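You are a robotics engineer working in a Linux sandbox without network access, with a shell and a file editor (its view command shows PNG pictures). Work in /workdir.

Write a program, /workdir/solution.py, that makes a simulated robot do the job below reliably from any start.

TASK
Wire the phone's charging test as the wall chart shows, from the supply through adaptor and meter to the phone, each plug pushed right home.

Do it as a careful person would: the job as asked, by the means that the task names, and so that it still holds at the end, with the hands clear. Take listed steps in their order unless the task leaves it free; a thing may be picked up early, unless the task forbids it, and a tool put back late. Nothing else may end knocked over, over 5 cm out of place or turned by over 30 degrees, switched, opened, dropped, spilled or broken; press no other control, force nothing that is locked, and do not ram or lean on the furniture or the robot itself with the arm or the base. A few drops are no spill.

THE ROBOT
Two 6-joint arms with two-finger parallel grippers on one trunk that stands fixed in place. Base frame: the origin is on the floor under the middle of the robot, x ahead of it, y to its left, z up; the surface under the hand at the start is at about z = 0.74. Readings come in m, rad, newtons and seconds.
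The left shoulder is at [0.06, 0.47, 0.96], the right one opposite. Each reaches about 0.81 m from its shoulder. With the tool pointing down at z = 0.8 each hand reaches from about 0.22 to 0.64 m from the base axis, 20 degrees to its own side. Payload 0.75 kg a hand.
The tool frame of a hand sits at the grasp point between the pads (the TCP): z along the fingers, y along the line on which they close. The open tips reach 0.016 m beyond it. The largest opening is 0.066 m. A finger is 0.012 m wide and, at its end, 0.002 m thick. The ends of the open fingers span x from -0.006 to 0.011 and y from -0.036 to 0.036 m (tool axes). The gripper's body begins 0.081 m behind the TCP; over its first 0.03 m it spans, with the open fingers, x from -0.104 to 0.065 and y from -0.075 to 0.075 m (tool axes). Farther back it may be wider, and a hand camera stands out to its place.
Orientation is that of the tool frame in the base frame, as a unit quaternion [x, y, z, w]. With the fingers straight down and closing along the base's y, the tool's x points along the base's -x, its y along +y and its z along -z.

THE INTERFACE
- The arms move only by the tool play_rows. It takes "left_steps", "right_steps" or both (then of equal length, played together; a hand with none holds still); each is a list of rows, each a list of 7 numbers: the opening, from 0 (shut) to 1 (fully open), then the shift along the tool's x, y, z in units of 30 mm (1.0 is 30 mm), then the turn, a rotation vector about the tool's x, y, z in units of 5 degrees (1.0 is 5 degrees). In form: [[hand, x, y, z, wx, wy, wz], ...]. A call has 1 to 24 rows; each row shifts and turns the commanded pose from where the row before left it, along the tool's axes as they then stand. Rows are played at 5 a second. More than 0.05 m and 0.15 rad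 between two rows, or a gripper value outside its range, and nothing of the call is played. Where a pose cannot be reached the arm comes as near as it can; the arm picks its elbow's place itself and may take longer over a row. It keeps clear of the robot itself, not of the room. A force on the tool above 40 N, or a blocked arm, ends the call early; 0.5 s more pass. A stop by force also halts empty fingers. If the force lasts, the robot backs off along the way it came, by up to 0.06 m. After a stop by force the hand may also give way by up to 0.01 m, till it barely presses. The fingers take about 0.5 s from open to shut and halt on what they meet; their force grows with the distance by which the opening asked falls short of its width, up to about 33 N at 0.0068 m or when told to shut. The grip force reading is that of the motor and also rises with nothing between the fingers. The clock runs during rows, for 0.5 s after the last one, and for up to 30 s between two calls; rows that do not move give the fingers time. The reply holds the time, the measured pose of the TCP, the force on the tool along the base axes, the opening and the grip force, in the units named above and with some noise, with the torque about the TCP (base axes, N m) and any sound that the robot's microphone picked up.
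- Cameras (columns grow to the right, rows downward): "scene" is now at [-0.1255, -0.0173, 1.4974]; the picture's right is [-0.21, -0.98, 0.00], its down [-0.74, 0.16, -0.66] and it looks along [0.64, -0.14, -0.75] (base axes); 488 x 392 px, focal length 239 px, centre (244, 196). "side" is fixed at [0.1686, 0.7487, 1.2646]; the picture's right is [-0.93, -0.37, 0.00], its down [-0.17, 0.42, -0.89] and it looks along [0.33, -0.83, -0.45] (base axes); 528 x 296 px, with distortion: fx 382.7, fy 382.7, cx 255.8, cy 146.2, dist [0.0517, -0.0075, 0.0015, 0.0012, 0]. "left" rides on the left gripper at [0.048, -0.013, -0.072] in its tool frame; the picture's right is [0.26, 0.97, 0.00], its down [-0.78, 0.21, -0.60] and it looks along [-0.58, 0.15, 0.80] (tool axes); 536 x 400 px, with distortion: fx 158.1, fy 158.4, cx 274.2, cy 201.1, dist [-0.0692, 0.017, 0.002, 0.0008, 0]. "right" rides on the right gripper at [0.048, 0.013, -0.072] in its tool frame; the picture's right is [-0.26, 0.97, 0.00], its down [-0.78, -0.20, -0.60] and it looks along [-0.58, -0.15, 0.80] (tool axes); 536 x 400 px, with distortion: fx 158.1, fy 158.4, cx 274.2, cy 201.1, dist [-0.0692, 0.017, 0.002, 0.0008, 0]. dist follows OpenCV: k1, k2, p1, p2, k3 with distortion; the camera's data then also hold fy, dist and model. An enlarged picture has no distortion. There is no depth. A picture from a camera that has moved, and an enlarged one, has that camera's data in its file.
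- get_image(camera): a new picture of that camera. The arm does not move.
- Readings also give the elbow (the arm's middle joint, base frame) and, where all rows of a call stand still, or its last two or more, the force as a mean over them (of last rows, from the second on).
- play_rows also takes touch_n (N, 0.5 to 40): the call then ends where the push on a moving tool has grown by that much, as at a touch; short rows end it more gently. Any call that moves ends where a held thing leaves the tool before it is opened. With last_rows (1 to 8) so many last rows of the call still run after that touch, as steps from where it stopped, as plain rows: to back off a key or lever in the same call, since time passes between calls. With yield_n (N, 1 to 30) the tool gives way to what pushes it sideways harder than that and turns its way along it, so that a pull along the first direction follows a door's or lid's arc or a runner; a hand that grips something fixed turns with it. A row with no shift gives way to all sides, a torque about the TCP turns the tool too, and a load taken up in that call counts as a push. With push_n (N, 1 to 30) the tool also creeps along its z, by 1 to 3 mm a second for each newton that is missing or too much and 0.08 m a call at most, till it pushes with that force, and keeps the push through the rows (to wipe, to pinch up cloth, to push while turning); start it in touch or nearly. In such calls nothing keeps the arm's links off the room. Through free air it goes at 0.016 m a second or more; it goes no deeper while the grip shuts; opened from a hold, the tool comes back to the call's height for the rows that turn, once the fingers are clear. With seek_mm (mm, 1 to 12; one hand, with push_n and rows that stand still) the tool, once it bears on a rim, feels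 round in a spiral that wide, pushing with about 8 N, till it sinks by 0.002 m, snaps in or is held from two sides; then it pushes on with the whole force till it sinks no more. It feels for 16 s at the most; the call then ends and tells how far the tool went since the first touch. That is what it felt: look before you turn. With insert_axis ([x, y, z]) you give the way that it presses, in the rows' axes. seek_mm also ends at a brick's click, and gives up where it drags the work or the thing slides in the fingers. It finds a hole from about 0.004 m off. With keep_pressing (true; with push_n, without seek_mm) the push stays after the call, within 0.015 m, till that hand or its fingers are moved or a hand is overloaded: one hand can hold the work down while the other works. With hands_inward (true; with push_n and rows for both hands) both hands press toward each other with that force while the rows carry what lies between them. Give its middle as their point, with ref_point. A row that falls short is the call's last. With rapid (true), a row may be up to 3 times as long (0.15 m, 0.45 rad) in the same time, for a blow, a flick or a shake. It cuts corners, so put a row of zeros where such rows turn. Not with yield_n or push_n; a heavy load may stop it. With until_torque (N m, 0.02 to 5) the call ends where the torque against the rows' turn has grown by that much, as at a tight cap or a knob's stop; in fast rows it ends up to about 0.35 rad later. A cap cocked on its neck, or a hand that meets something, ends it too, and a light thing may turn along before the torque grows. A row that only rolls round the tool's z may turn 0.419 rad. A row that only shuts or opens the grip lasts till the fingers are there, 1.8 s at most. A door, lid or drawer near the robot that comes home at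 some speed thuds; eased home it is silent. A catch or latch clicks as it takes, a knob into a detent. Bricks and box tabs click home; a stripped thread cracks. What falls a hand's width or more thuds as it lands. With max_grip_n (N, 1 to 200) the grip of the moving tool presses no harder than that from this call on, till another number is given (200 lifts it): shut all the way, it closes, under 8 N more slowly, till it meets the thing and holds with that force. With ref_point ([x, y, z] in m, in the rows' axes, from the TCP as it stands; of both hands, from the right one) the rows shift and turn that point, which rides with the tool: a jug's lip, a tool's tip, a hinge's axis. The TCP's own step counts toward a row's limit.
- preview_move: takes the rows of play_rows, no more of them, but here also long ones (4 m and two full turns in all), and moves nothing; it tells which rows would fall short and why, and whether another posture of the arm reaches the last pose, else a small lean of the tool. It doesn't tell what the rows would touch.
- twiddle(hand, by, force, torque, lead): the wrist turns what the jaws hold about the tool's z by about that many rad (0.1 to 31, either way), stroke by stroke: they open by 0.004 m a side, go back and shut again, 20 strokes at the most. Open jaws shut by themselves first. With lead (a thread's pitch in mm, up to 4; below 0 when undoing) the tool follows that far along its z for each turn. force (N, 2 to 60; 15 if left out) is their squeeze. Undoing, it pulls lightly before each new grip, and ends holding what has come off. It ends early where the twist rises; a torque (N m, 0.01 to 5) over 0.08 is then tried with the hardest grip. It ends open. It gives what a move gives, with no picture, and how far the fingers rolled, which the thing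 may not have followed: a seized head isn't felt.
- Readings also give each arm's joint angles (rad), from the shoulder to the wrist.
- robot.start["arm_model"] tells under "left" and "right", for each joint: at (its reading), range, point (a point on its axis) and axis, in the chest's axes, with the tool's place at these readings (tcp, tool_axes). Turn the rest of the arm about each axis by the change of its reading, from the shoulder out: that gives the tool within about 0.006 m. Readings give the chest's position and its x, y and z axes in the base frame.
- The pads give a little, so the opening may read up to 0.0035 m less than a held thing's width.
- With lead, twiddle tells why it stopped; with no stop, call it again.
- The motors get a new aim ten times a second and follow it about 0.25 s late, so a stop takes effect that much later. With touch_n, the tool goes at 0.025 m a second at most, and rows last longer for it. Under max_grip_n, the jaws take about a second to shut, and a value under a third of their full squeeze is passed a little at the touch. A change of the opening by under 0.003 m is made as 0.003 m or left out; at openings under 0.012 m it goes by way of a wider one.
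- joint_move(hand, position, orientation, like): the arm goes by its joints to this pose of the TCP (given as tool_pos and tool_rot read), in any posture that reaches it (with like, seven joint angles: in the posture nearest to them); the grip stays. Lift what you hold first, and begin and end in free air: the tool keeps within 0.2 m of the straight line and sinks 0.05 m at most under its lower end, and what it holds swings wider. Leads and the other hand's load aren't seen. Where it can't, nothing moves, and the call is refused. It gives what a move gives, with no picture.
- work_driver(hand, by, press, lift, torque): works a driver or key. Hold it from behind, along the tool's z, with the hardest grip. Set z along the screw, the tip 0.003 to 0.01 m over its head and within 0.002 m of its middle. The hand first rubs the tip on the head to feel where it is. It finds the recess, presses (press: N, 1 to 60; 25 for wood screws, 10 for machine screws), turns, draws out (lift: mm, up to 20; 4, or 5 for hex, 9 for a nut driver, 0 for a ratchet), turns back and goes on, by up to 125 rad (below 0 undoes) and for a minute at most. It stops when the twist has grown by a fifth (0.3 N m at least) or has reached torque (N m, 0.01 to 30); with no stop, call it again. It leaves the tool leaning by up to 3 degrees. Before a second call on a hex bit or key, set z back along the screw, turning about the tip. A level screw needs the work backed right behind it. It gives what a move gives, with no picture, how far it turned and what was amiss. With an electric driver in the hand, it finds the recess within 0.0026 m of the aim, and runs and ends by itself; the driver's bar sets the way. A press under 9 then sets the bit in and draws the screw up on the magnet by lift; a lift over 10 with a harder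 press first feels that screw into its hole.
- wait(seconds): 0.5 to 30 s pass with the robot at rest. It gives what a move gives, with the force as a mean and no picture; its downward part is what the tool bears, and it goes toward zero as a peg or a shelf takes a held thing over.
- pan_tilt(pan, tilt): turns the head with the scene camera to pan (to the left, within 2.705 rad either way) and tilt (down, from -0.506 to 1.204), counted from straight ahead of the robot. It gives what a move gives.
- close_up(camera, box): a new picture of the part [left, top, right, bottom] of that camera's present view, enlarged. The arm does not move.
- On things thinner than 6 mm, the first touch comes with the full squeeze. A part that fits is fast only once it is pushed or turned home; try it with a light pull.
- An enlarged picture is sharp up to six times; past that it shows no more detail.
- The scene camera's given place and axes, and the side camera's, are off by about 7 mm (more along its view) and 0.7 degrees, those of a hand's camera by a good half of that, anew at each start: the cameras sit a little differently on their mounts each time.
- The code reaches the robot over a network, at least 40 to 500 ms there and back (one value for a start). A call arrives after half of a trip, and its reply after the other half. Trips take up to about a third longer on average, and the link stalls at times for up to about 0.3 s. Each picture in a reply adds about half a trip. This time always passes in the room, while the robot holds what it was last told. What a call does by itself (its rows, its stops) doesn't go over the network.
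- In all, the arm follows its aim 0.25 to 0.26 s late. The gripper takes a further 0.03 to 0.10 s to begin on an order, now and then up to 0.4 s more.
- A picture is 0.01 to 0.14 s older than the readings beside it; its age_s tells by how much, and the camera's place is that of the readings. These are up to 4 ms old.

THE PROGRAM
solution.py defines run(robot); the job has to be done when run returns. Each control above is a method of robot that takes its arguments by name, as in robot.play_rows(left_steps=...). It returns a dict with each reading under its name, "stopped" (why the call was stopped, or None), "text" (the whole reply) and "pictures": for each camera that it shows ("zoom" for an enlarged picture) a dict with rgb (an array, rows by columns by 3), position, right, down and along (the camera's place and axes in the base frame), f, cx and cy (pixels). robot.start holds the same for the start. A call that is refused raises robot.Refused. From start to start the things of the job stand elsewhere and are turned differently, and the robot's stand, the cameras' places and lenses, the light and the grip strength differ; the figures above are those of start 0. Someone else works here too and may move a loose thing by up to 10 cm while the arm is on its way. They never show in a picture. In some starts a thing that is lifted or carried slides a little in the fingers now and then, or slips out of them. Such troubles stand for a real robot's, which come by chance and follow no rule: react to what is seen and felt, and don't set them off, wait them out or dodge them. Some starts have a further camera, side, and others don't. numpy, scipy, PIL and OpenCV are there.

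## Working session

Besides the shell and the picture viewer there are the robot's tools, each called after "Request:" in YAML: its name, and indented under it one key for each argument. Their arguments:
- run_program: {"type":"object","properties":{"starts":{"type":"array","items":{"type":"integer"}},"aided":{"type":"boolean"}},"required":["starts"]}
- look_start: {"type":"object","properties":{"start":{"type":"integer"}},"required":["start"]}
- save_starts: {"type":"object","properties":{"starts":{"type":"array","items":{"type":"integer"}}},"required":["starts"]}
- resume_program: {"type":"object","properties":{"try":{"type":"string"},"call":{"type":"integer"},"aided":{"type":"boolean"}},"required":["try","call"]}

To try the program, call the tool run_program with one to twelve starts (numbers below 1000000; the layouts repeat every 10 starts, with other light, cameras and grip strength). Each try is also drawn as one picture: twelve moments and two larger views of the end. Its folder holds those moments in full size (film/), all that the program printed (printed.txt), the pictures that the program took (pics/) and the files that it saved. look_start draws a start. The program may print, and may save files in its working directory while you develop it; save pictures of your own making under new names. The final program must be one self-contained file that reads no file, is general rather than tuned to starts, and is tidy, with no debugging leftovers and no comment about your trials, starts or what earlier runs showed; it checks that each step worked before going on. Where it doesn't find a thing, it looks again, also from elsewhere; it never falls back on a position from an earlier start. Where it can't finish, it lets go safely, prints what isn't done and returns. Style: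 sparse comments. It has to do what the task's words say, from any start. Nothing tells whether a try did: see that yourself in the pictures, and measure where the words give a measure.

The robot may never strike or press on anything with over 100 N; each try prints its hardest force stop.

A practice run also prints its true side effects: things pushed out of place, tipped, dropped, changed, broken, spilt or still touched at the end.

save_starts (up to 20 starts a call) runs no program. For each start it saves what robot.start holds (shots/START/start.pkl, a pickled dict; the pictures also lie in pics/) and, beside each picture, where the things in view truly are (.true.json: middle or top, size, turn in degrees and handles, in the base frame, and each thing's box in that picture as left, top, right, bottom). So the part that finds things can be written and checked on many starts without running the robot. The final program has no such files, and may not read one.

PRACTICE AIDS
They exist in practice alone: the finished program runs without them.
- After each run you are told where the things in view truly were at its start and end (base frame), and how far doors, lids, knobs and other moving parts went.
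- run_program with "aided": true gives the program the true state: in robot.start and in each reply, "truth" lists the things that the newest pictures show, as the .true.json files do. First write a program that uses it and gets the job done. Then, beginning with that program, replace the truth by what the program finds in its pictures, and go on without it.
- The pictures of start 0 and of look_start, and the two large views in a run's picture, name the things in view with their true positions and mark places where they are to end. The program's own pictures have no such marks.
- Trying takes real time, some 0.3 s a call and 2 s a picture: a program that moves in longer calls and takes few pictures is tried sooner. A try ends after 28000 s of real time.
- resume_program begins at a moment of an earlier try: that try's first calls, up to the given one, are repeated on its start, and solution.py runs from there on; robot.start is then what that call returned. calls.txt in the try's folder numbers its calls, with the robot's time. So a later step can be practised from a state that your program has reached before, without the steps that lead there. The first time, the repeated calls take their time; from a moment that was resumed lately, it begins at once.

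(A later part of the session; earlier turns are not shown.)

```bash
cd /workdir; cat dev/p4_arm.py
```

```text
# ---------------------------------------------------------------- the arms

class Setback(Exception):
    """A step has not worked."""


class Crossed(Setback):
    """Another lead's cord lies where the fingers would close."""

    def __init__(self, colour):
        super().__init__("the %s cord is in the way" % colour)
        self.colour = colour


class Link:
    """Passes calls on to the robot and notes the sounds of plugs that snap in or pop out."""

    def __init__(self, robot):
        self.robot, self.start, self.snapped, self.popped = robot, robot.start, False, False

    def __getattr__(self, name):
        def call(**arguments):
            try:
                reply = getattr(self.robot, name)(**arguments)
            except self.robot.Refused as refusal:
                raise Setback("%s is refused: %s" % (name, refusal))
            for sound in re.findall("snap|pop", " ".join(re.findall("heard.*", reply["text"]))):
                self.snapped, self.popped = sound == "snap", self.popped or sound == "pop"
            return reply
        return call


def tool_axes(pitch, yaw=0.0):
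    """Fingers down, then leaning forward by pitch and turned by yaw."""
    return rot(yaw * Z) @ rot(-pitch * Y) @ np.diag([-1.0, 1.0, -1.0])


def shifted(T, shift):
    return pose(T[:3, 3] + shift, T[:3, :3])


class Arm:
    """Moves in joint space and allows for the sag and the friction of each joint."""

    JOINTS = [0, 1, 3, 4, 5, 6]
    SAG = np.array([0, -16, -5, 0, 0, 0]) / 1000
    FRICTION = np.array([3.2, 15.5, 8, 3, 4, 4]) / 1000
    STIFFNESS = np.array([80, 240, 280, 45, 70, 30.0])
    FULL = 0.066

    def __init__(self, robot, side):
        self.robot, self.side, self.sign = robot, side, 1 if side == "left" else -1
        model, chest = robot.start["arm_model"][side], np.array(robot.start["chest position"])
        self.zero, self.limits = np.array(model["at"])[self.JOINTS], np.array(model["range"])[self.JOINTS]
        self.points, self.axes = np.array(model["point"])[self.JOINTS] + chest, unit(np.array(model["axis"])[self.JOINTS])
        self.tool = pose(model["tcp"] + chest, Rotation.from_matrix(np.array(model["tool_axes"]).T).as_matrix())
        self.q = self.aim = np.array(robot.start[side + "_joint angles"])[self.JOINTS]
        self.command, self.way, self.sag = self.forward(self.q)[0], np.zeros(6), self.SAG
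        self.opening = self.gap = robot.start[side + "_opening"]
        self.rest = self.solve(pose((0.25, 0.55 * self.sign, 1.1), tool_axes(0)), (-0.4, -0.5, 2, 0, 1.6, -0.4))
        self.force, self.stop = np.zeros(3), None

    def forward(self, q):
        """Tool pose and Jacobian."""
        R, p, points, axes = np.eye(3), np.zeros(3), [], []
        for turn, axis, point in zip(rot(self.axes * (q - self.zero)[:, None]), self.axes, self.points):
            points.append(R @ point + p)
            axes.append(R @ axis)
            R, p = R @ turn, p + R @ (point - turn @ point)
        T = pose(p, R) @ self.tool
        return T, np.vstack([np.cross(axes, T[:3, 3] - points).T, np.transpose(axes)])

    def solve(self, goal, q, strict=True):
        """Joint angles near q for a tool pose; None if it is out of reach."""
        q = np.array(q, float)
        for _ in range(60):
            T, J = self.forward(q)
            miss = np.r_[goal[:3, 3] - T[:3, 3], rotvec(goal @ inv(T))]
            if np.abs(miss).max() < 2e-6:
                return q
            step = np.linalg.solve(J.T @ J + 1e-6 * np.eye(6), J.T @ miss)
            q = np.clip(q + step * min(1, 0.4 / np.abs(step).max()), *(self.limits + (0.03, -0.03)).T)
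        return None if strict and np.abs(miss).max() > 5e-4 else q

    def postures(self, goal):
        """The joint angles for a tool pose with the wrist bent either way."""
        wrist = goal[:3, 3] - 0.2 * goal[:3, 2] - self.points[1]
        if np.linalg.norm(wrist) > 0.602:
            return []
        turn = -self.sign * np.arctan2(wrist[1], wrist[0])
        for seed in ((turn, 0.5, 1.7, 0, 1, 0), (turn, 0.5, 1.7, 0, -0.5, 0), (turn, 0.5, 1.7, 0, 1, 2),
                     (turn, 0.5, 1.7, 0, 1, -2)):
            q = self.solve(goal, seed)
            if q is not None:
                other = q.copy()
                other[[3, 5]] -= np.pi * np.where(q[[3, 5]] > 0, 1, -1)
                other[4] = -q[4]
                return [k for k in (q, self.solve(goal, other)) if k is not None]
        return []

    @property
    def pose(self):
        return self.forward(self.q)[0]

    def take(self, reply, expected=None):
        """Takes in the readings; False after a stop. The encoders are coarse: within a step, `expected` is believed."""
        q = np.array(reply[self.side + "_joint angles"])[self.JOINTS]
        if reply["stopped"]:
            self.stop = Setback("the %s arm is stopped: %s" % (self.side, reply["stopped"]))
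            axes = Rotation.from_quat(reply[self.side + "_tool_rot"]).as_matrix()
            self.command, expected = pose(reply[self.side + "_tool_pos"], axes), None
            # From a stop until the next joint move, the robot makes up for the sag by itself.
            self.way, self.sag = np.zeros((2, 6))
        self.q = q if expected is None else np.clip(expected, q - 0.0011, q + 0.0011)
        self.aim = self.solve(self.command, self.q, strict=False)
        self.gap, self.force = reply[self.side + "_opening"], np.array(reply[self.side + "_wrist_force"])
        record(self, reply, q, expected)  #dbg
        return not reply["stopped"]

    def jump(self, q):
        """The robot's own joint move, which also makes the commanded pose known again."""
        goal = self.forward(q)[0]
        reply = self.robot.joint_move(hand=self.side, position=goal[:3, 3].tolist(), like=np.insert(q, 2, 0).tolist(),
                                      orientation=Rotation.from_matrix(goal[:3, :3]).as_quat().tolist())
        self.command, self.way, self.sag = goal, np.zeros(6), self.SAG
        if not self.take(reply):
            raise self.stop

    def set_wrist(self, q):
        """At rest, gives the wrist's joints the angles that they have in q; if need be by way of pointing down."""
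        try:
            self.jump(np.r_[self.rest[:3], q[3:]])
        except Setback:
            self.jump(self.rest)
            self.jump(np.r_[self.rest[:3], q[3:]])

    def play(self, aims, expected=None):
        """Sends joint aims as rows. Returns whether they ran through."""
        poses, last = [], self.aim
        for aim in aims:
            step = step_of(inv(self.forward(last)[0]) @ self.forward(aim)[0])
            count = int(max(np.linalg.norm(step[:3]) / 0.04, np.linalg.norm(step[3:]) / 0.12)) + 1
            poses += [self.forward(last + (aim - last) * (k + 1) / count)[0] for k in range(count)]
            last = aim
        for first in range(0, len(poses), 24):
            rows, command = [], self.command
            for T in poses[first:first + 24]:
                step = step_of(inv(command) @ T)
                rows.append([min(self.opening / self.FULL, 1.0), *(step[:3] / 0.03).tolist(), *(step[3:] / (5 * DEG)).tolist()])
                command = T
            reply = self.robot.play_rows(**{self.side + "_steps": rows})
            self.command = command
            if not self.take(reply, expected):
                return False
        return True

    def follow(self, postures, pace=0.025):
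        """Goes through the postures, `pace` m a row, and eases into the last."""
        aims, q, way = [], self.q, self.way
        for number, goal in enumerate(postures, 1):
            change = goal - q
            way = np.where(np.abs(change) > 0.0003, np.sign(change), way)
            length = np.linalg.norm(self.forward(goal)[0][:3, 3] - self.forward(q)[0][:3, 3])
            count = int(max(length / pace, np.abs(change).max() / (5 * pace))) + 1
            shares = np.arange(1, count + 1) / count
            if number == len(postures) and length > 3 * MM:
                shares = np.sin(np.pi / 2 * np.arange(1, count + 3) / (count + 2.6)) / np.sin(np.pi / 2 * (count + 2) / (count + 2.6))
            aims += [q + change * share + self.sag + way * self.FRICTION for share in shares]
            q = goal
        if not self.play(aims, q):
            raise self.stop
        self.way = way
        if np.abs(self.q - q).max() < 0.08:
            self.sag = np.clip(self.aim - self.q - way * self.FRICTION, -0.08, 0.08)
        elif self.pose[2, 3] < TABLE + 0.2:
            # Unless something holds it, the robot has stopped short of its own trunk, and counts on from there.
            if np.linalg.norm(self.force) < 15:
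                self.aim = self.q + self.sag
                self.command = self.forward(self.aim)[0]
            raise Setback("the %s arm falls short" % self.side)

    def posture_for(self, goal, near=None):
        q = self.solve(goal, self.q if near is None else near)
        if q is None:
            raise Setback("out of the %s hand's reach" % self.side)
        return q

    def line(self, *goals):
        """Postures along straight lines through the goals."""
        postures, T, q = [], self.pose, self.q
        for goal in goals:
            shift, turn = goal[:3, 3] - T[:3, 3], rotvec(goal @ inv(T))
            count = int(max(np.linalg.norm(shift) / 0.03, np.linalg.norm(turn) / 0.15)) + 1
            for share in np.arange(1, count + 1) / count:
                q = self.posture_for(pose(T[:3, 3] + share * shift, rot(share * turn) @ T[:3, :3]), q)
                postures.append(q)
            T = goal
        return postures

    def sweep(self, q, *places):
        """Postures that take the tool by way of these places to posture q, the wrist's joints turning evenly."""
        corners = np.array([self.pose[:3, 3], *places, self.forward(q)[0][:3, 3]])
        along = np.r_[0, np.cumsum(np.linalg.norm(np.diff(corners, axis=0), axis=1) + 1e-6)]
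        count = int(max(along[-1] / 0.03, np.abs(q - self.q).max() / 0.15)) + 1
        postures = []
        for share in np.arange(1, count + 1) / count:
            place = [np.interp(share * along[-1], along, column) for column in corners.T]
            posture = self.q + (q - self.q) * share
            for _ in range(8):
                T, J = self.forward(posture)
                posture[:3] += np.linalg.solve(J[:3, :3].T @ J[:3, :3] + 1e-4 * np.eye(3), J[:3, :3].T @ (place - T[:3, 3]))
            postures.append(posture)
        return postures

    def go(self, *goals, pace=0.02):
        self.follow(self.line(*goals), pace)

    def arrive(self, goal, direction, pace=0.006):
        """Reaches goal with every joint last moving as it does when the tool goes on in this direction."""
        q = self.posture_for(goal)
        rate = np.linalg.solve(self.forward(q)[1], np.r_[direction, 0, 0, 0])
        way = np.sign(rate)
        if np.all(way * (q - self.q) > np.where(way == self.way, 0, 2 * self.FRICTION)):
            self.follow([q], pace)
        else:
            self.follow([q - way * np.maximum(np.abs(rate) * 8 * MM, 1.5 * self.FRICTION), q], pace)

    def pressing(self, goal, force, point, way):
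        """The joint aims with which the tool, at goal, presses with a force (base axes) at a point of the tool."""
        q = self.posture_for(goal)
        torques = self.forward(q)[1].T @ np.r_[force, np.cross(goal[:3, :3] @ point, force)]
        return q + self.sag + way * self.FRICTION + torques / self.STIFFNESS

    def ease_to(self, *aims, rows=3):
        stops = [self.aim, *aims]
        return self.play([a + (b - a) * (k + 1) / rows for a, b in zip(stops, aims) for k in range(rows)])

    def relax(self, way=0):
        """Takes the pressure off, but for what the joints' friction holds against this way of theirs."""
        self.ease_to(self.q + self.sag + 0.7 * way * self.FRICTION)
        self.way = np.zeros(6)

    def settle(self, *goals):
        """Goes down through the goals until something holds the tool up, and takes the pressure off."""
        sag = self.sag
        for goal in goals:
            self.go(goal, pace=0.006)
            note("settle", (self.pose[2, 3] - goal[2, 3]) / MM, self.force)  #dbg
            if self.pose[2, 3] > goal[2, 3] + 1.5 * MM:
                break
        self.sag = sag
        self.relax()

    def grip(self, opening):
        self.opening = opening
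        for _ in range(3):
            if self.play([self.aim] * 4, self.q):
                break
```

```bash
cd /workdir; cat dev/p6_hand.py
```

```text
# ---------------------------------------------------------------- a hand with its camera

PAD = MM * np.array([3.7, 0, 15.5])
SPOTS = plane(*[np.arange(-10, 11) * 0.2 * MM] * 2, 0)[..., :2].reshape(-1, 2)
SLIPS = ((0, 0, 0), (0, 20, 0), (0, -20, 0), (25, 0, 0), (-25, 0, 0))


class Hold:
    """A way of taking a plug. The fingers lean by pitch; where they come twisted against the plug, they turn it
    straight as they close. `taken` and `held` are its poses in the tool's frame before and after that."""

    def __init__(self, cost, pitch, twist=0, flip=0):
        self.cost, self.twist = cost + (twist / 45) ** 2 + abs(twist) / 200, twist * DEG
        self.taken, self.held = (inv(GRIP_POINT @ pose(-axes @ PAD, axes))
                                 for axes in (tool_axes(pitch * DEG, yaw * DEG) for yaw in (flip + twist, flip)))

    def opening(self, plug):
        return plug.width / np.cos(self.twist) + 0.016 + 0.016 * abs(np.tan(self.twist))


class Hand(Arm):
    """Poses here are as the joints read them, which is up to some centimetres and degrees off the truth.
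    So every aim is taken from the hand's own camera."""

    def __init__(self, robot, side):
        super().__init__(robot, side)
        self.camera = Camera(robot, side, self)
        self.off_place, self.off_axes = np.zeros(3), np.eye(3)
        self.colour = self.plug = self.step = self.place = None
        self.meant = self.seen = self.held = None

    def reading(self, tool):
        """What the joints are expected to read when the tool truly has this pose."""
        return pose(tool[:3, 3] + self.off_place, self.off_axes @ tool[:3, :3])

    @property
    def truly(self):
        return pose(self.pose[:3, 3] - self.off_place, self.off_axes.T @ self.pose[:3, :3])

    @property
    def holding(self):
        return self.held is not None and self.gap > self.plug.height - 3 * MM

    def stand_over(self, x, y, pitch=0.0):
        self.jump(self.posture_for(pose((x, y, 0.94), tool_axes(pitch)), (0.8, 0.4, 1.4, 0, 1.3, 0.8)))

    def calibrate(self):
        """Finds how the camera sits on the hand from where it sees the finger tips."""
        camera, fits = self.camera, []
        for x, y in ((0.33, 0.16), (0.30, 0.13), (0.34, 0.10), (0.30, 0.20)):
            self.stand_over(x, self.sign * y)
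            self.grip(0.04)
            view = camera.zoom(carry(self.pose, PAD), 0.45)
            fits += [search([view], Fingers(self.gap), inv(camera.mount @ pose(z * MM * Z)), spread(4, 0.4, camera.mount), 4, COARSE)
                     for z in (0, -8, 8)]
            fit = max(fits, key=lambda fit: fit.merit)
            sketch("fingers", view, fit, fit.state)  #dbg
            if fit.support()[0] > 0.74:
                break
        self.jump(self.rest)
        if fit.support()[0] < 0.5:
            raise Setback("the %s camera does not see its fingers" % self.side)
        camera.mount = inv(fit.pose)

    # ---- picking up and putting down

    def sight(self, view, guess, depth):
        """The fit of a loose plug whose distance from the camera may be off by depth."""
        along_view = np.r_[depth * unit(carry(inv(guess), view.pose[:3, 3])), 0, 0, 0]
        doubt = np.c_[spread(3, (*self.plug.tilt_doubt, 8), GRIP_POINT), along_view]
        return find_plug(view, self.colour, self.plug, inv(view.pose) @ guess, doubt, ROLLS)

    def to_grasp(self, view, fit, expected):
        """The pose by which to take a sighted plug, and the roll from there that is left to the fingers."""
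        sketch("sight", view, fit, ((view.pose @ fit.pose)[:3, 3] - expected[:3, 3]) / MM, rotvec(inv(expected) @ view.pose @ fit.pose) / DEG, fit.size / MM)  #dbg
        if fit.support()[0] < self.plug.least_support:
            raise Setback("the %s is not where it was" % self.plug)
        seen = view.pose @ fit.pose
        if seen[:3, 0] @ expected[:3, 0] < np.cos(35 * DEG) or abs(seen[2, 3] - expected[2, 3]) > 0.035:
            raise Setback("the %s has moved" % self.plug)
        _, aside, up = seen[:3, :3].T @ self.off_axes[:, 2]
        roll, most = np.arctan2(aside, up), self.plug.most_roll
        rest = roll - np.clip(roll, -most, most)
        return seen @ rolled(-rest), rest

    def check_clear(self, view, lying, colours):
        """Makes sure that the fingers, coming down on what lies there, enclose nothing of these colours."""
        tips = list(product((-3 * MM, 11 * MM), (-self.gap / 2 - MM, self.gap / 2 + MM), (8 * MM, 17 * MM)))
        corners = carry(inv(view.pose) @ shifted(self.pose, -0.016 * Z), tips)
        zone = view.covered_by(corners) > view.covered_by(carry(inv(view.pose) @ lying, self.plug.body.corners))
        for colour in colours:
            painted = cv2.erode(np.uint8(paint_share(view, colour) > 0.7), np.ones((5, 5), np.uint8))
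            note("clear", colour, painted[zone].sum() * (corners[:, 2].mean() / view.f[0] / MM) ** 2)  #dbg
            if painted[zone].sum() * (corners[:, 2].mean() / view.f[0] / MM) ** 2 > 3:
                raise Crossed(colour)

    def grasp(self, colour, plug, place, hold, posture, shunned):
        """Takes the plug, or the piece of cord, that the head camera has seen at place, and no cord of a shunned colour."""
        if self.pose[2, 3] < TABLE + 0.25:
            raise Setback("the %s hand is caught" % self.side)
        camera, taken = self.camera, hold.taken
        self.colour, self.plug, self.opening = colour, plug, hold.opening(plug)
        lying = self.reading(place @ inv(taken)) @ taken
        hover = self.posture_for(shifted(lying @ pose(-0.012 * rot(hold.twist * Z)[:, 0]) @ inv(taken), 0.06 * Z), posture)
        self.set_wrist(hover)
        self.follow(self.sweep(hover, self.forward(hover)[0][:3, 3] + (-0.04, 0, 0.14)), 0.035)

        view = camera.hide_fingers(camera.zoom(lying[:3, 3], 0.6))
        guesses = [guess for middle in Overview([view], lying[:3, 3], (0.08, 0.08)).matches(plug, colour)
                   for guess in either_way(middle, plug) if guess[:3, 0] @ lying[:3, 0] > 0.8 and apart(guess, lying) < plug.stray]
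        fits = [self.sight(view, guess, 10 * MM) for guess in sorted(guesses, key=partial(apart, lying))[:2]]
        if all(fit.support()[0] < plug.least_support + 0.15 for fit in fits):
            fits.append(self.sight(view, lying, 10 * MM))
        lying, roll = self.to_grasp(view, max(fits, key=lambda fit: fit.merit), lying)
        self.go(lying @ pose((-0.004, 0, 0.032)) @ inv(taken))
        for _ in range(4):
            self.arrive(lying @ pose(0.015 * Z) @ inv(taken), -Z, 0.015)
            view = camera.hide_fingers(camera.zoom(carry(lying, -0.015 * X), 0.42))
            lying, roll = self.to_grasp(view, self.sight(view, lying @ rolled(roll), 4 * MM), lying)
            off = step_of(inv(lying) @ self.pose @ taken)
            note("PREGRASP", off[:3] / MM, off[3:] / DEG)  #dbg
            if np.abs(off[:2]).max() < 3 * MM and np.abs(off[3:]).max() < 5 * DEG:
                break
        self.check_clear(view, lying, shunned)
        self.settle(*(lying @ pose((height - plug.height / 2) * Z) @ inv(taken) for height in plug.grip_heights))
        self.grip(0)
        note("gap", self.gap / MM, self.force)  #dbg
        if not plug.height - 2.8 * MM < self.gap < plug.width + 1.6 * MM:
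            raise Setback("the fingers have not closed on the %s" % plug)
        # A plug that is caught on edge is laid down aslant, so that it falls flat.
        self.seen = self.held = hold.held
        self.meant = hold.held @ rolled(np.copysign(35 * DEG, roll) * (self.gap < plug.width - 3 * MM))
        self.off_place = self.pose[:3, 3] - (place @ inv(taken))[:3, 3]

    def lift(self, back=0.0):
        """Draws the plug back, so that it does not scoop up a cord that passes over its front, and raises it."""
        low = shifted(self.pose, back * (0.25 * Z - (self.pose @ self.held)[:3, 0]))
        self.follow(self.sweep(self.solve(shifted(low, (-0.005, 0, 0.025)), self.q, strict=False), low[:3, 3]), 0.01)

    def lay(self, tool, posture):
        """Sets down what is held, with the tool truly at this pose."""
        goal = self.reading(tool)
        self.follow(self.sweep(self.posture_for(shifted(goal, 0.03 * Z), posture)), 0.015)
        self.settle(*(shifted(goal, height * MM * Z) for height in (10, 5, 1)))

    def let_go(self):
        """Opens, draws back along the fingers and leaves the scene. A cord that catches on the hand
        is shed by backing away low."""
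        self.held = None
        for reach in (0, 0.32, 0.29):
            try:
                self.grip(max(self.opening, self.gap + 0.012))
                x, _, z = self.pose[:3, 3]
                ways = [self.pose @ pose((-0.005, 0, -0.03))] if z < TABLE + 0.12 else []
                if reach:
                    ways = [shifted(self.pose, (np.clip(reach - x, -back, 0), 0, TABLE + 0.05 - z)) for back in (0.03, 0.15)]
                for goal in ways:
                    self.follow([self.solve(goal, self.q, strict=False)], 0.015)
                above = np.minimum(self.pose[:3, 3] + (-0.04, 0, 0.13), (1, 1, 1.1))
                return self.follow(self.sweep(np.r_[self.rest[:3], self.q[3:]], above), 0.035)
            except Setback as setback:
                print(setback)

    def see_held(self, view=None):
        """Finds how the plug lies in the fingers; it may have slid or turned."""
        plug, mount, fresh = self.plug, self.camera.mount, view is None
        view = view or self.camera.zoom(carry(self.pose, PAD), 0.45)
        if not self.holding:
            raise Setback("the plug has slipped out")
        if self.gap < plug.width - 3 * MM:
            raise Setback("the plug is not held by its sides")
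        fingers = [Solid(body) for body in Fingers(self.gap).bodies[:2]]
        plug.screen = lambda points: np.any([body.hides(carry(mount, points), mount[:3, 3]) for body in fingers], 0)
        grip, fits = self.seen @ GRIP_POINT, []
        start = inv(mount) @ pose(grip[:3, 3] * (1, 0, 1), rot(grip[1, 0] * np.cross(Y, grip[:3, 0])) @ grip[:3, :3]) @ inv(GRIP_POINT)
        if not fresh:
            doubt = spread((0.7, 0.25, 0.4), (0.5, 2, 0.45), GRIP_POINT)
            fits = [Fit([view], plug, start, doubt, reaches) for reaches in ((2, 1.5, 1.2), (6, 4, 2, 1.2))]
        if all(fit.support()[0] < 0.74 for fit in fits):
            fits.append(search([view], plug, start, spread((3, 0.25, 2), (1.5, 7, 0.45), GRIP_POINT), 5, COARSE))
        fit = max(fits, key=lambda fit: fit.score)
        if fit.support()[0] < 0.74:
            other = find_plug(view, self.colour, plug, start, spread((5, 0.4, 3), (6, 9, 0.6), GRIP_POINT), SLIPS)
            end_on = inv(other.pose)[2, 3] < plug.height
            fit = other if other.merit > fit.merit + 4 and not end_on else fit
        plug.screen = None
        change = step_of(inv(self.seen) @ mount @ fit.pose)  #dbg
        sketch("held", view, fit, change[:3] / MM, change[3:] / DEG)  #dbg
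        if fit.support()[0] < 0.6:
            raise Setback("the plug does not lie well in the fingers")
        self.seen = self.held = mount @ fit.pose
        if plug is TEST:
            self.held = self.seen @ rolled(np.arctan2(self.seen[1, 2], self.seen[1, 1]))

    # ---- plugging in

    @property
    def socket(self):
        return self.place @ self.step.mouth

    def tool_for(self, depth, aside=(0, 0), socket=None):
        """The tool's pose with the pin's tip so deep in the socket."""
        socket = self.socket if socket is None else socket
        return socket @ pose((depth - self.plug.pin, *aside)) @ inv(self.held)

    def look(self, mm=1.2, deg=0.3):
        """Finds plug and device in one picture. Gives the shift and turn of the pin's tip from the socket's mouth."""
        camera, plug, device, far = self.camera, self.plug, self.step.device, mm > 4
        view = camera.zoom(carry(self.socket, 0.01 * Z), 0.75) if far else camera.zoom(carry(self.pose, PAD + 0.01 * X), 0.55)
        self.see_held(view)
        camera.hide_fingers(view)
        for part in (plug.body, plug.sleeve, plug.cord, plug.metal):
            view.hide(carry(inv(camera.mount) @ self.seen, part.corners), 0.004)
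        fit = find_device(view, device, self.place, spread(mm, deg, self.step.mouth), 8 if far else 3, COARSE if far else COARSE[1:])
        if fit.support()[0] < 0.6:
            other = find_device(view, device, self.place, spread(1.7 * mm + 5, deg + 1.2, self.step.mouth), 8, COARSE)
            note("WIDER", fit.support(), fit.merit, other.support(), other.merit)  #dbg
            fit = other if other.merit > fit.merit + 6 else fit
        change = step_of(inv(self.socket) @ view.pose @ fit.pose @ self.step.mouth)  #dbg
        sketch("device", view, fit, change[:3] / MM, change[3:] / DEG, fit.support(self.step.label))  #dbg
        if fit.support()[0] < 0.36:
            raise Setback("the %s is not seen from the hand" % device.name)
        self.place = view.pose @ fit.pose
        off = step_of(inv(self.socket) @ self.pose @ self.held @ pose(plug.pin * X))
        keep(self, view)  #dbg
        note("OFF", off[:3] / MM, off[3:] / DEG, self.force)  #dbg
        return off

    def head_for(self, depth, aside=(0, 0)):
        """The pose to go to for this place of the pin's tip; the device is expected where it will seem to be from there."""
        tool = self.tool_for(depth, aside, self.step.socket)
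        self.place = self.reading(tool) @ inv(tool) @ self.step.device.pose
        return self.reading(tool)

    def take_bearings(self, mm, deg):
        """Learns from a look at the device how far the readings are off."""
        self.look(mm, deg)
        tool = self.step.device.pose @ inv(self.place) @ self.pose
        self.off_place, self.off_axes = self.pose[:3, 3] - tool[:3, 3], self.pose[:3, :3] @ tool[:3, :3].T

    def bring(self, step, posture, check_room):
        """Carries the plug to a place before the socket."""
        self.see_held()
        self.step = step
        posture = self.posture_for(self.head_for(-0.04, (0, 0.07)), posture)
        self.follow(self.sweep(posture, self.pose[:3, 3] + (-0.008, 0, 0.045)), 0.02)
        self.take_bearings(12, 3)
        check_room()
        self.go(self.head_for(-0.035))
        self.arrive(self.head_for(-0.018), self.socket[:3, 0])
        self.take_bearings(4, 1.5)

    def tap(self, socket, depth, newtons):
        """Draws back, then goes straight to this depth and presses."""
        goal = self.tool_for(depth, socket=socket)
        start, end = self.posture_for(self.tool_for(min(depth, 0) - 6 * MM, socket=socket)), self.posture_for(goal)
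        way = np.sign(end - start)
        back, ahead = self.sag - way * self.FRICTION, self.sag + way * self.FRICTION
        run_up = way * np.maximum(0.4 * np.abs(end - start), self.FRICTION)
        aims = [(self.aim + start + back) / 2, start + back, start - run_up + back, start - run_up + back,
                start - run_up / 2 + ahead, start + ahead]
        aims += [start + (end - start) * share + ahead for share in (0.25, 0.5, 0.7, 0.85, 0.95, 1)]
        if newtons:
            aims += [self.pressing(goal, newtons * share * socket[:3, 0], self.held[:3, 3], way) for share in (0.3, 0.7, 1)]
        if not self.play(aims, None if newtons else end):
            raise self.stop

    def uncock(self, off):
        """Levels a plug that sits aslant in the socket; it pivots between the pads."""
        self.held = pose(PAD, rot(-off[4] * self.held[:3, 1])) @ pose(-PAD) @ self.held
        note("UNCOCK", off[4] / DEG)  #dbg
        self.go(self.tool_for(off[0]), pace=0.004)

    def push_home(self, off):
        """Pushes along the pin, harder step by step, until the plug snaps in or is seen to be right in.
        Gives the length of pin that has entered."""
        axis, pin = self.socket[:3, 0], self.plug.pin
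        way = np.sign(np.linalg.solve(self.forward(self.q)[1], np.r_[axis, 0, 0, 0]))

        def press(depth, newtons):
            note("PUSH", newtons)  #dbg
            return self.ease_to(self.pressing(self.tool_for(depth), newtons * axis, self.held[:3, 3], way))

        self.robot.snapped, deepest = False, 0
        for newtons, least in zip(range(8, 30, 3), (0.6, 1, 1, 1, 2.5, 2.5, 2.5, 2.5)):
            if abs(off[4]) > 4.5 * DEG and 1.5 * MM < off[0] < pin - 2 * MM:
                self.uncock(off)
            through = press(min(off[0] + 3 * MM, pin + MM), newtons)
            off = self.look()
            depth = off[0] * (np.abs(off[1:3]).max() < (1.8 if off[0] < 3.5 * MM else 3.5) * MM)
            deepest = max(deepest, depth)
            home = off[0] > pin - 3 * MM if self.robot.snapped else depth > pin - 1.2 * MM and newtons > 15
            if home or depth < least * MM or not through or np.linalg.norm(self.force) > 33:
                break
        if not home:
            self.relax()
            if not self.robot.snapped:
                return min(deepest, 0.9 * pin)
        press(pin + 1.5 * MM, 13)
        self.relax(way)
        return pin

    def plug_in(self, check_room):
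        """The pin's tip sticks where it lands and the joints scatter by more than the socket's play,
        so the plug is tapped against the socket until it enters. The aim averages the misses
        and shuns the spots where the pin has met the face. Tells whether the plug has gone home."""
        aimed, touching, play = self.socket, False, self.plug.play
        hole = np.exp(-0.5 * np.sum(((SPOTS - 0.2 * MM) / (0.7 * MM)) ** 2, 1))
        enters = np.exp(-np.sum(((SPOTS[:, None] - SPOTS) / play) ** 4, -1))
        for count in range(1, 15):
            check_room()
            depth, target = 2 * MM if touching else -3.5 * MM, pose((0, *SPOTS[np.argmax(enters @ hole)]))
            commanded = self.tool_for(depth, socket=aimed @ target)
            self.tap(aimed @ target, depth, 5 * touching)
            note("TAP", touching, target[1:3, 3] / MM)  #dbg
            off = self.look(1.2, 0.3 if touching else 0.5)
            miss = step_of(inv(aimed) @ commanded @ inv(self.pose) @ self.socket)
            if touching:
                entered = off[0] > 1.5 * MM and np.abs(off[1:3]).max() < 2.5 * MM
                on_target = np.all(np.abs(off[1:3] - target[1:3, 3]) < 1.5 * play)
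                # A plug that binds once it is lodged is left in the socket, to be pressed with a fresh grip.
                depth = self.push_home(off) if entered or on_target else 0
                if depth > self.plug.lodges:
                    return depth == self.plug.pin
                sight = unit(carry(inv(self.socket), self.camera.pose[:3, 3]))
                landed = off[:3] - sight * np.clip(off[0] - 0.3 * MM, -MM, 2.5 * MM) / sight[0]
                hole = hole * (1 - 0.7 * enters[np.linalg.norm(SPOTS - landed[1:], axis=1).argmin()] * (landed[0] > -0.5 * MM))
                miss[:3] = max(-landed[0], 0) - 0.1 * MM, *(miss[1:3] + off[1:3] - landed[1:])
            aimed = aimed @ nudge(miss * max(1 / count, 0.4))
            touching = touching or (count > 1 and np.abs(off[1:3]).max() < 2.5 * MM)
        raise Setback("the plug does not go in")

    def press_in(self, step):
        """Pushes home a plug that was taken where it sat in its socket."""
        self.see_held()
        plug = self.pose @ self.held
        droop = rotvec(inv(plug) @ self.reading(step.socket))[1]
        socket = plug @ pose(min(step.short, 0.6 * self.plug.pin) * X, rot(np.clip(droop, -12 * DEG, 12 * DEG) * Y))
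        self.step, self.place = step, socket @ inv(step.mouth)
        depth = self.push_home(self.look(1.2, 2.5))
        if depth < (self.plug.pin if step.presses > 1 else self.plug.lodges):
            raise Setback("the plug does not go home")
        return depth == self.plug.pin
```

```bash
cd /workdir; cat dev/p7_job.py
```

```text
# ---------------------------------------------------------------- the job

WIRING = [("black", TEST, "supply", "-"), ("black", TEST, "adaptor", "-"),
          ("red", TEST, "supply", "+"), ("red", TEST, "adaptor", "+"),
          ("white", WIDE, "adaptor", "OUT"), ("white", NARROW, "meter", "IN"),
          ("green", WIDE, "meter", "OUT"), ("green", NARROW, "phone", "IN")]
ROUNDS = (16, 24)
DECK_FRONT, DECK_TOP = 0.18, 0.83
HAND = np.array([(x, y, z) for x in np.linspace(-0.104, 0.065, 12) for y in np.linspace(-0.075, 0.075, 9)
                 for z in (-0.081, -0.111)] + [(0.05, y, z) for y in (-0.04, 0.04) for z in (-0.06, -0.15, -0.2)])
Plan = namedtuple("Plan", "cost hand lying hold first target last")


class Step:
    """One plug and the socket that it belongs in."""

    def __init__(self, colour, plug, device, label):
        self.colour, self.plug, self.device, self.label = colour, plug, device, label
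        self.mouth, self.tries = pose(device.sockets[label]), 0
        self.short, self.presses, self.pushed, self.done = None, 0, False, False
        self.crossed_by = None

    @property
    def socket(self):
        return self.device.pose @ self.mouth

    @property
    def seat(self):
        return self.socket @ pose(-self.short * X)

    def __str__(self):
        return "%s %s into %s %s" % (self.colour, self.plug, self.device.name, self.label)


class Job:
    def __init__(self, robot):
        self.robot = robot
        self.hands = [Hand(robot, "left"), Hand(robot, "right")]
        self.scene = Camera(robot, "scene")
        self.devices = {device.name: device for device in make_devices()}
        self.steps = [Step(colour, plug, self.devices[name], label) for colour, plug, name, label in WIRING]
        self.table, self.tried = None, []

    # ---- getting ready

    def get_ready(self):
        for pan, tilt in ((0.0, 0.8), (0.12, 0.9), (-0.12, 0.7), (0.0, 0.95)):
            try:
                for hand in self.hands:
                    hand.jump(hand.rest)
                self.survey(pan, tilt)
                for hand in self.hands:
                    hand.calibrate()
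                return True
            except Setback as setback:
                note("SETBACK", setback)  #dbg
                print(setback)
        return False

    def survey(self, pan, tilt):
        """Finds the devices with the head camera, and levels that camera by the adaptor."""
        self.robot.pan_tilt(pan=pan, tilt=tilt)
        wide = View(self.robot.get_image(camera="scene")["pictures"]["scene"])
        self.scene.mount = wide.pose
        grid = plane(np.arange(0.3, 0.8, 0.004), np.arange(-0.6, 0.6, 0.004), TABLE + 0.05)
        blue = cv2.blur(sample(paint_share(wide, "blue"), wide.pixels(carry(inv(wide.pose), grid))), (38, 30))
        row = pose(grid[blue >= 0.97 * blue.max()].mean(0) - (0.035, 0, 0.05))
        doubt = spread((20, 12, 0), (0, 0, 4))
        for name, aside in (("adaptor", 0), ("meter", -0.194), ("supply", 0.19), ("phone", -0.358)):
            device, guess = self.devices[name], row @ pose(aside * Y)
            view = self.scene.zoom(carry(guess, (0.04, 0, 0.05)), 0.19)
            loose = np.hstack([doubt, spread((4, 4, 6), 0.5, inv(guess) @ view.pose) * (name == "adaptor")])
            fit = find_device(view, device, guess, loose, 8, (10, 8, 6, 4, 3, 2, 1.5))
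            sketch(name, view, fit, (view.pose @ fit.pose)[:3, 3], guess[:3, 3])  #dbg
            if fit.support()[0] < 0.35:
                raise Setback("the %s is not found" % name)
            device.pose = levelled(view.pose @ fit.pose, TABLE)
            if name == "adaptor":
                self.scene.mount = device.pose @ inv(fit.pose)
                row, doubt = device.pose, spread((6, 8, 1), (0.2, 0.2, 1))

    # ---- finding plugs

    def obstacles(self):
        """Frame and corners of the deck, the devices and the plugs that are in."""
        return ([(np.eye(4), (0.05, -0.7, 0.7), (DECK_FRONT, 0.7, DECK_TOP))]
                + [(device.pose, device.low, device.high) for device in self.devices.values()]
                + [(step.socket, (-0.035, -0.006, -0.003), (0, 0.006, 0.003)) for step in self.steps if step.done])

    def overview(self, views, y, reach):
        for view, (frame, low, high) in product(views, self.obstacles()):
            view.hide(carry(inv(view.pose) @ frame, list(product(*zip(low, high)))), 0.005)
        return Overview(views, (0.39, y, TABLE + 4 * MM), (0.2, reach))

    def lead(self, colour):
        return [step for step in self.steps if step.colour == colour]

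    def lead_middle(self, colour):
        return np.mean([carry(step.socket, -0.085 * X) for step in self.lead(colour)], 0)

    def spot(self, step, table, depth=1):
        """The poses of the loose plugs that suit this step; their height may be off by depth (mm)."""
        lead = self.lead(step.colour)
        loose = [other.plug for other in lead if other.short is None or other is step]
        doubt, plugs = spread((3, 2, depth), (3, 3, 8), GRIP_POINT), []
        for middle in table.matches(lead[-1].plug, step.colour)[:4]:
            view = table.view_at(middle[:3, 3])
            fits = {kind: find_lying(view, step.colour, kind, middle, doubt) for kind in set(loose)}
            fit, supports = fits[step.plug], [fit.support()[0] for fit in fits.values()]
            sketch("spot", view, fit, table.scores[:4], max(supports), (view.pose @ fit.pose)[:3, 3], heading(view.pose @ fit.pose) / DEG)  #dbg
            if max(supports) > 0.66 and all(apart(middle, other) > 0.015 for other, _, _ in plugs):
                place = levelled(view.pose @ fit.pose, TABLE + step.plug.height / 2)
                plugs.append((middle, fit.support()[0] - np.mean(supports), place))
            if len(plugs) == len(loose):
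                break
        least = max(suits for _, suits, _ in plugs) if len(plugs) == len(loose) else 0
        return [place for _, suits, place in plugs if suits >= least]

    def look_over(self, step, *asides):
        y = self.lead_middle(step.colour)[1]
        views = [self.scene.zoom(np.array([0.385, y + aside, TABLE]), 0.21) for aside in asides]
        self.table = self.overview(views, y, max(asides) + 0.2)

    def find(self, step):
        """Looks in the head's overview, then farther to the sides, then with a hand from above."""
        found = self.spot(step, self.table)
        picture(self, step, found)  #dbg
        if not found:
            self.look_over(step, -0.38, -0.12, 0.12, 0.38)
            found = self.spot(step, self.table)
        if found:
            return found
        y = self.lead_middle(step.colour)[1] + (0, 0.1, -0.1)[step.tries % 3]
        hand = self.hands[int(y < 0)]
        try:
            hand.stand_over(0.36, y, -15 * DEG)
            view = hand.camera.hide_fingers(hand.camera.zoom(np.array([0.36, y, TABLE]), 0.9))
            return self.spot(step, self.overview([view], y, 0.25), 6)
        finally:
            hand.jump(hand.rest)

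    def hindrance(self, step, place):
        """The colour of another lead that lies where the fingers would close on this plug, or None."""
        area, colour = max((self.table.beside(step.plug, place, other), other) for other in LEADS - {step.colour})
        note("beside", colour, area)  #dbg
        return colour if area > 30 else None

    def cord_pieces(self, colour, near):
        """Pieces of a lead's cord that lie in the open, those nearest to a point first."""
        pieces = [either_way(levelled(middle, TABLE + CORD.height / 2), CORD)[0] for middle in self.table.matches(CORD, colour)
                  if all(apart(middle, step.socket) > 0.1 for step in self.lead(colour) if step.done)]
        return sorted(pieces, key=lambda piece: np.linalg.norm(carry(piece, -CORD.length / 2 * X) - near))

    def free_places(self, step, place):
        """Bare places (cost, pose) for the plug that lies at place, the best first: near to it, not beyond
        another lead's cord, and such that it can be put in from there."""
        table, (face, abreast, _) = self.table, step.socket[:3, 3]
        spots, start = table.places[::7, ::7].reshape(-1, 3), carry(place, -0.02 * X)
        x, y, _ = spots.T
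        far = np.linalg.norm((spots - place[:3, 3])[:, :2], axis=1)
        too_far = not self.way_in(step, [(0, pose(place[:3, 3]))], [0])
        astray = np.maximum([0.34 - x, x + 0.07 - face, np.abs(y - abreast) - 0.06], 0).T @ (100, 100, 3 + 20 * too_far)
        clutter = table.read(table.clutter(step.colour, place), spots - 0.012 * X)
        costs = 60 * clutter + 2 * table.crossing(step.colour, 0.8 * start + 0.2 * spots, spots) + 12 * far + 5 * (far < 0.025) + astray
        frees = []
        for k in np.argsort(costs):
            free = pose((x[k], y[k], TABLE + step.plug.height / 2), step.socket[:3, :3])
            if len(frees) < 6 and all(apart(free, other) > 0.025 for _, other in frees):
                frees.append((costs[k] - costs.min() + 3 * (not self.way_in(step, [(0, free)], [0])), free))
        return sorted(frees, key=lambda free: free[0])

    def check(self, step):
        """Measures how far the step's plug is short of home. One that seems a hair short is to be pressed once more."""
        view = self.scene.zoom(carry(step.socket, 0.01 * Z), 0.16)
        step.device.plugs[step.label] = step.plug
        device = find_device(view, step.device, step.device.pose, spread(1.5, 0.2, step.mouth), 2)
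        socket = device.pose @ step.mouth
        doubt = spread((1.5, 0.4, 0.3), (4 if step.plug is TEST else 1, 0.7, 0.7))
        fit = max((Fit([view], Seated(step.plug), socket @ pose(x * X), doubt, (4, 3, 2, 1.5))
                   for x in np.arange(1, -14, -2) * MM), key=lambda fit: fit.merit)
        painted = painted_along(view, step.colour, fit.pose, np.linspace(-0.9, -0.1, 9) * step.plug.length)
        sketch("seated", view, fit, painted, (inv(socket) @ fit.pose)[:3, 3] / MM, device.support())  #dbg
        if fit.support()[0] + painted > 1.25:
            step.short = -(inv(socket) @ fit.pose)[0, 3]
            step.done = step.pushed and step.short < (1.8 if step.presses else 1.1) * MM and fit.support()[0] > 0.62
        else:
            step.short, step.presses, step.pushed, step.done = None, 0, False, False
            del step.device.plugs[step.label]

    # ---- planning

    def clearance(self, tool, gap=0.03):
        points, gaps = carry(tool, np.vstack([HAND] + Fingers(gap).bodies)), []
        for frame, low, high in self.obstacles():
            local = carry(inv(frame), points)
            gaps.append(np.maximum(low - local, local - high).max(1).min())
        return min(gaps)

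    @staticmethod
    def strain(arm, q):
        """Grows near the trunk, the stretched arm, the straight wrist and the joints' limits."""
        margin = np.minimum(q - arm.limits[:, 0], arm.limits[:, 1] - q)[[1, 3, 4, 5]]
        excess = np.r_[q[0] - 1.2, 1.1 - q[2], 0.4 - abs(q[4]), 0.6 - margin]
        return np.maximum(excess, 0) ** 2 @ (100, 4, 20, 5, 5, 5, 5)

    def onward(self, hand, first, tool):
        """Cost and posture for each way of going on from posture first to this pose of the tool."""
        ways = []
        for last in hand.postures(hand.reading(tool)):
            a, b, c = (hand.forward(q)[0] for q in (first, (first + last) / 2, last))
            detour = np.linalg.norm([rotvec(inv(a) @ b), rotvec(inv(b) @ c), rotvec(inv(a) @ c)], axis=1) @ (1, 1, -1)
            if first[4] * last[4] > 0 and abs(last[4]) > 0.12 and detour < 0.8:
                ways.append((self.strain(hand, last) + 0.15 * abs(first[3] - last[3]) + 0.03 * abs(last[3]), last))
        return ways

    def best_plan(self, plug, moves, holds, margin=0.0):
        """The best way of making one of the moves (cost, from, to) and going on by a margin, or None."""
        options = [(hold.cost + cost + apart(lying, target), hold, lying, target) for hold in holds for cost, lying, target in moves]
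        best = None
        for cost, hold, lying, target in sorted(options, key=lambda option: option[0]):
            if best and best.cost < cost:
                break
            grasp, end = lying @ inv(hold.taken), target @ inv(hold.held)
            if self.clearance(grasp, hold.opening(plug)) < 5 * MM or self.clearance(end, 0.02) < 3 * MM:
                continue
            for hand in self.hands:
                for first in hand.postures(hand.reading(grasp)):
                    for more, last in self.onward(hand, first, target @ pose(margin * X) @ inv(hold.held)):
                        total = cost + 0.5 * self.strain(hand, first) + more
                        if abs(first[4]) > 0.12 and (not best or total < best.cost):
                            best = Plan(total, hand, lying, hold, first, target, last)
        return best

    def way_in(self, step, places, twists=(0, 15, -15, 30, -30)):
        """The best plan for taking the plug from one of the places (cost, pose) into its socket, or None."""
        best = (40, 35, 45)[(step.tries - 1) % 3]
        holds = [Hold(abs(pitch - best) / 40, pitch, twist) for twist in twists for pitch in range(25, 55, 5)]
        return self.best_plan(step.plug, [(cost, place, step.socket) for cost, place in places], holds, 0.012)

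    def room_behind(self, plan):
        """How far the plug can be drawn backward from where it lies."""
        for back in (0.035, 0.025, 0.015):
            tool = plan.lying @ pose(-back * X) @ inv(plan.hold.held)
            if self.clearance(tool) > 0.015 and plan.hand.solve(plan.hand.reading(tool), plan.first) is not None:
                return back
        return 0.0

    def wariness(self, place):
        """A cost for taking hold where that has been tried before."""
        return sum(apart(place, other) < 0.015 for other in self.tried)

    def shunned(self, colour, place):
        """The colours of the leads that are not to get between the fingers, unless all else has failed at this place."""
        return sorted(LEADS - {colour}) if self.wariness(place) < 4 else []

    def has_slack(self, colour, piece, target):
        """Whether a piece of cord can go to target without pulling at the lead's plugs that are in."""
        ends = [step.socket @ pose(-0.035 * X) for step in self.lead(colour) if step.done]
        return sum(apart(target, end) for end in ends) < max(0.23, sum(apart(piece, end) for end in ends))

    # ---- making a plug ready to be taken

    def shift(self, colour, thing, moves):
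        """Takes a plug or a piece of cord any way that is possible and lays it elsewhere. False if there is no way."""
        if thing is CORD:
            holds = [Hold(abs(pitch) / 80, pitch, 0, flip) for pitch in (0, 20, -20, 35) for flip in (0, 180)]
            moves = [move for move in moves if self.has_slack(colour, *move[1:])]
        else:
            holds = [Hold(abs(pitch - 25) / 80, pitch, twist, flip) for pitch in (50, 40, 25, 10, -5, -20)
                     for twist in (0, 25, -25, 45, -45) for flip in (0, 180)]
        plan = self.best_plan(thing, [(cost + self.wariness(lying), lying, target) for cost, lying, target in moves], holds)
        if not plan:
            return False
        hand, off_place = plan.hand, plan.hand.off_place
        self.tried.append(plan.lying)
        note("plan", plan.hand.side, "shift-%s-%s" % (colour, str(thing)[:4]), plan.cost, plan.hold.held[:3, 0], plan.hold.twist / DEG, plan.first, plan.last, plan.lying[:3, 3], heading(plan.lying) / DEG, plan.target[:3, 3], heading(plan.target) / DEG)  #dbg
        try:
            hand.grasp(colour, thing, plan.lying, plan.hold, plan.first, self.shunned(colour, plan.lying))
            hand.lift(0 if thing is CORD else self.room_behind(plan))
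            hand.lay(plan.target @ inv(hand.meant), plan.last)
            return True
        except Crossed:
            if thing is not CORD:
                raise
        finally:
            hand.off_place = off_place
            hand.let_go()
        return self.shift(colour, thing, [move for move in moves if apart(move[1], plan.lying) > 0.02])

    def clear_away(self, colour, place):
        """Lifts another lead's cord off the plug that lies at place."""
        grip, moves = (place @ GRIP_POINT), []
        for piece, aside in product(self.cord_pieces(colour, grip[:3, 3])[:6], (0.045, -0.045)):
            distance = apart(piece @ GRIP_POINT, grip)
            if distance < 0.075:
                moves.append((20 * distance + (aside * (inv(piece) @ grip)[1, 3] > 0), piece, piece @ pose(aside * Y)))
        return self.shift(colour, CORD, moves)

    @staticmethod
    def towing(place, piece, frees):
        """Targets (cost, pose) for a piece of cord that bring its plug from place to one of the free places.
        Held from afar, a plug neither turns nor goes sideways well."""
        cord = (piece @ GRIP_POINT - place)[:3, 3]
        for (cost, free), share in product(frees, (1, 0.5, 0)):
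            turn, way = heading(inv(place) @ free), (free - place)[:3, 3]
            sideways = np.linalg.norm(way) - max(way @ unit(cord), 0)
            lag = np.clip(np.linalg.norm(cord) / 0.04 - 1.4, 0, 1) * (40 * sideways + 2 * share * abs(turn))
            turning = 0.3 * share * abs(turn) + max((1 - share) * abs(turn) - 0.7, 0)
            yield cost + lag + turning, free @ GRIP_POINT @ pose(axes=rot((share - 1) * turn * Z)) @ inv(place @ GRIP_POINT) @ piece

    def drawing_out(self, colour, piece, knot, length):
        """Targets (cost, pose) for a piece of cord that draw this length of it past a knot, or a share of that."""
        for yaw, share in product(np.arange(-45, 46, 15) * DEG, (1, 0.8, 0.6, 0.4)):
            onward = levelled(pose(knot, rot(yaw * Z)), piece[2, 3])
            target = onward @ pose(-(apart(onward, piece) + share * length) * X)
            crossed = self.table.crossing(colour, carry(onward, -0.025 * X), target[:3, 3])
            turning = abs(yaw) + 0.5 * abs(heading(inv(piece) @ target))
            yield 2 * (1 - share + crossed) + turning + 100 * max(0.245 - target[0, 3], 0), target

    def tow(self, step, place):
        """Takes the plug that lies at place by its cord to a free place, or right out from a cord that its own meets."""
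        plug, frees, moves = step.plug, self.free_places(step, place), []
        cord = self.table.trace(place @ pose(-(plug.length + 0.008) * X), step.colour, 28)
        met = self.table.read(cv2.dilate(self.table.others(step.colour), np.ones((5, 5))), cord[:20]) > 0.5
        knot = max(np.flatnonzero(met), default=len(cord))
        for piece in self.cord_pieces(step.colour, cord[2]):
            grip = (piece @ GRIP_POINT)[:3, 3]
            distances = np.linalg.norm(cord - grip, axis=1)
            if distances.min() > 5 * MM or (moves and apart(moves[-1][1], piece) < 0.01):
                continue
            if distances.argmin() > knot:
                targets = self.drawing_out(step.colour, piece, cord[knot], plug.pin + plug.length + 0.025 + 0.005 * knot)
            else:
                targets = self.towing(place, piece, frees)
            for cost, target in targets:
                crossed = self.table.crossing(step.colour, grip, (target @ GRIP_POINT)[:3, 3])
                moves.append((cost + 8 * np.linalg.norm(grip - place[:3, 3]) + 2 * crossed, piece, target))
        return self.shift(step.colour, CORD, moves)

    def lay_out(self, step, found):
        """Lays an awkwardly lying plug straight."""
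        moves = [(cost, place, free) for place in found for cost, free in self.free_places(step, place)]
        if not (self.shift(step.colour, step.plug, moves) or any(self.tow(step, place) for place in found)):
            self.gather(step, found[0])

    def free_up(self, step, place):
        """After every other miss at this place: takes the plug away by its cord, or takes away the cord that hinders."""
        misses = self.wariness(place)
        if misses % 2 == 0:
            return False
        self.tried.append(place)
        colour, step.crossed_by = step.crossed_by or self.hindrance(step, place), None
        if not colour:
            return misses > 1 and self.tow(step, place)
        ways = [partial(self.tow, step, place), partial(self.clear_away, colour, place)]
        return any(way() for way in ways[::1 if misses % 4 == 1 else -1])

    def gather(self, step, place=None):
        """Draws a cord into the open: the part by its plug or, where that is not in sight, the outlying part."""
        middle = self.lead_middle(step.colour) - 0.055 * X
        pieces = self.cord_pieces(step.colour, middle)[::-1] if place is None else self.cord_pieces(step.colour, place[:3, 3])
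        moves = [(0.15 * rank, piece, shifted(piece, np.clip(middle - piece[:3, 3], -0.08, 0.08) * (1, 1, 0)))
                 for rank, piece in enumerate(pieces[:12])]
        if not self.shift(step.colour, CORD, moves):
            raise Setback("the plug is not found" if place is None else "there is no way to take the plug")

    # ---- plugging in

    def put_back(self, hand, step, origin):
        """Lays a plug that has not gone in down on the mat."""
        hand.go(hand.pose @ hand.held @ pose(-(step.plug.pin + 0.01) * X) @ inv(hand.held), pace=0.004)
        for _, place in self.free_places(step, origin):
            tool = place @ inv(hand.meant)
            for _, posture in self.onward(hand, hand.q, tool):
                if self.clearance(tool) > 5 * MM:
                    return hand.lay(tool, posture)
        x, _, z = carry(hand.truly, PAD)
        hand.lay(shifted(hand.truly, (min(step.socket[0, 3] - 0.08 - x, 0), 0, TABLE + 6 * MM - z)), hand.q)

    def insert(self, step, plan, seated):
        hand = plan.hand
        note("plan", hand.side, "%.0f/%.0f" % (np.arcsin(plan.hold.held[2, 0]) / DEG, plan.hold.twist / DEG), plan.cost, plan.first, plan.last)  #dbg

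        def check_room():
            if self.clearance(step.socket @ inv(hand.held), hand.gap) < 0 or hand.held[2, 0] < np.sin(10 * DEG):
                raise Setback("the plug has shifted too far in the fingers")

        try:
            self.tried.append(plan.lying)
            shunned = [] if seated else self.shunned(step.colour, plan.lying)
            hand.grasp(step.colour, step.plug, plan.lying, plan.hold, plan.first, shunned)
            self.tried.pop()
            if seated:
                step.pushed = hand.press_in(step)
            else:
                hand.lift(self.room_behind(plan))
                hand.bring(step, plan.last, check_room)
                step.pushed = hand.plug_in(check_room)
        except Setback:
            if hand.holding:
                self.put_back(hand, step, plan.lying)
            raise
        finally:
            hand.let_go()

    def connect(self, step):
        """Puts the step's plug in, or does something that brings this nearer."""
        self.look_over(step, -0.14, 0.14)
        if step.short is not None and self.wariness(step.seat) < 3:
            step.presses += 1
            plan = self.way_in(step, [(0, step.seat)], [0])
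            if not plan:
                self.tried.append(step.seat)
                raise Setback("there is no way to press the plug")
            return self.insert(step, plan, True)
        found = self.find(step)
        if not found:
            return self.gather(step)
        if any(self.free_up(step, place) for place in found):
            return
        leftmost = max(place[1, 3] for place in found)
        plan = self.way_in(step, [(6 * (leftmost - place[1, 3]) + self.wariness(place) + bool(self.hindrance(step, place)), place)
                                  for place in found])
        return self.insert(step, plan, False) if plan else self.lay_out(step, found)

    def next_step(self, tries):
        """The first step that is open. At the end, and after a plug has popped, all plugs are looked over first."""
        if self.robot.popped or all(step.done or step.tries >= tries for step in self.steps):
            note("===== check")  #dbg
            self.robot.popped = False
            for step in self.steps:
                if step.done:
                    self.check(step)
        return next((step for step in self.steps if not step.done and step.tries < tries), None)

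    def wire(self):
        for tries in ROUNDS:
            for step in iter(partial(self.next_step, tries), None):
                step.tries += 1
                note("=====", step.colour, step.plug.kind, step.device.name, step.label)  #dbg
                try:
                    self.connect(step)
                except Setback as setback:
                    note("SETBACK", setback)  #dbg
                    print("%s: %s" % (step, setback))
                    step.crossed_by = setback.colour if isinstance(setback, Crossed) else None
                self.check(step)
            if all(step.done for step in self.steps):
                break


def run(robot):
    robot = watch(robot)  #dbg
    job = Job(Link(robot))
    if job.get_ready():
        job.wire()
    left = [str(step) for step in job.steps if not step.done]
    print("Not done: " + "; ".join(left) if left else "All eight plugs are home.")
```

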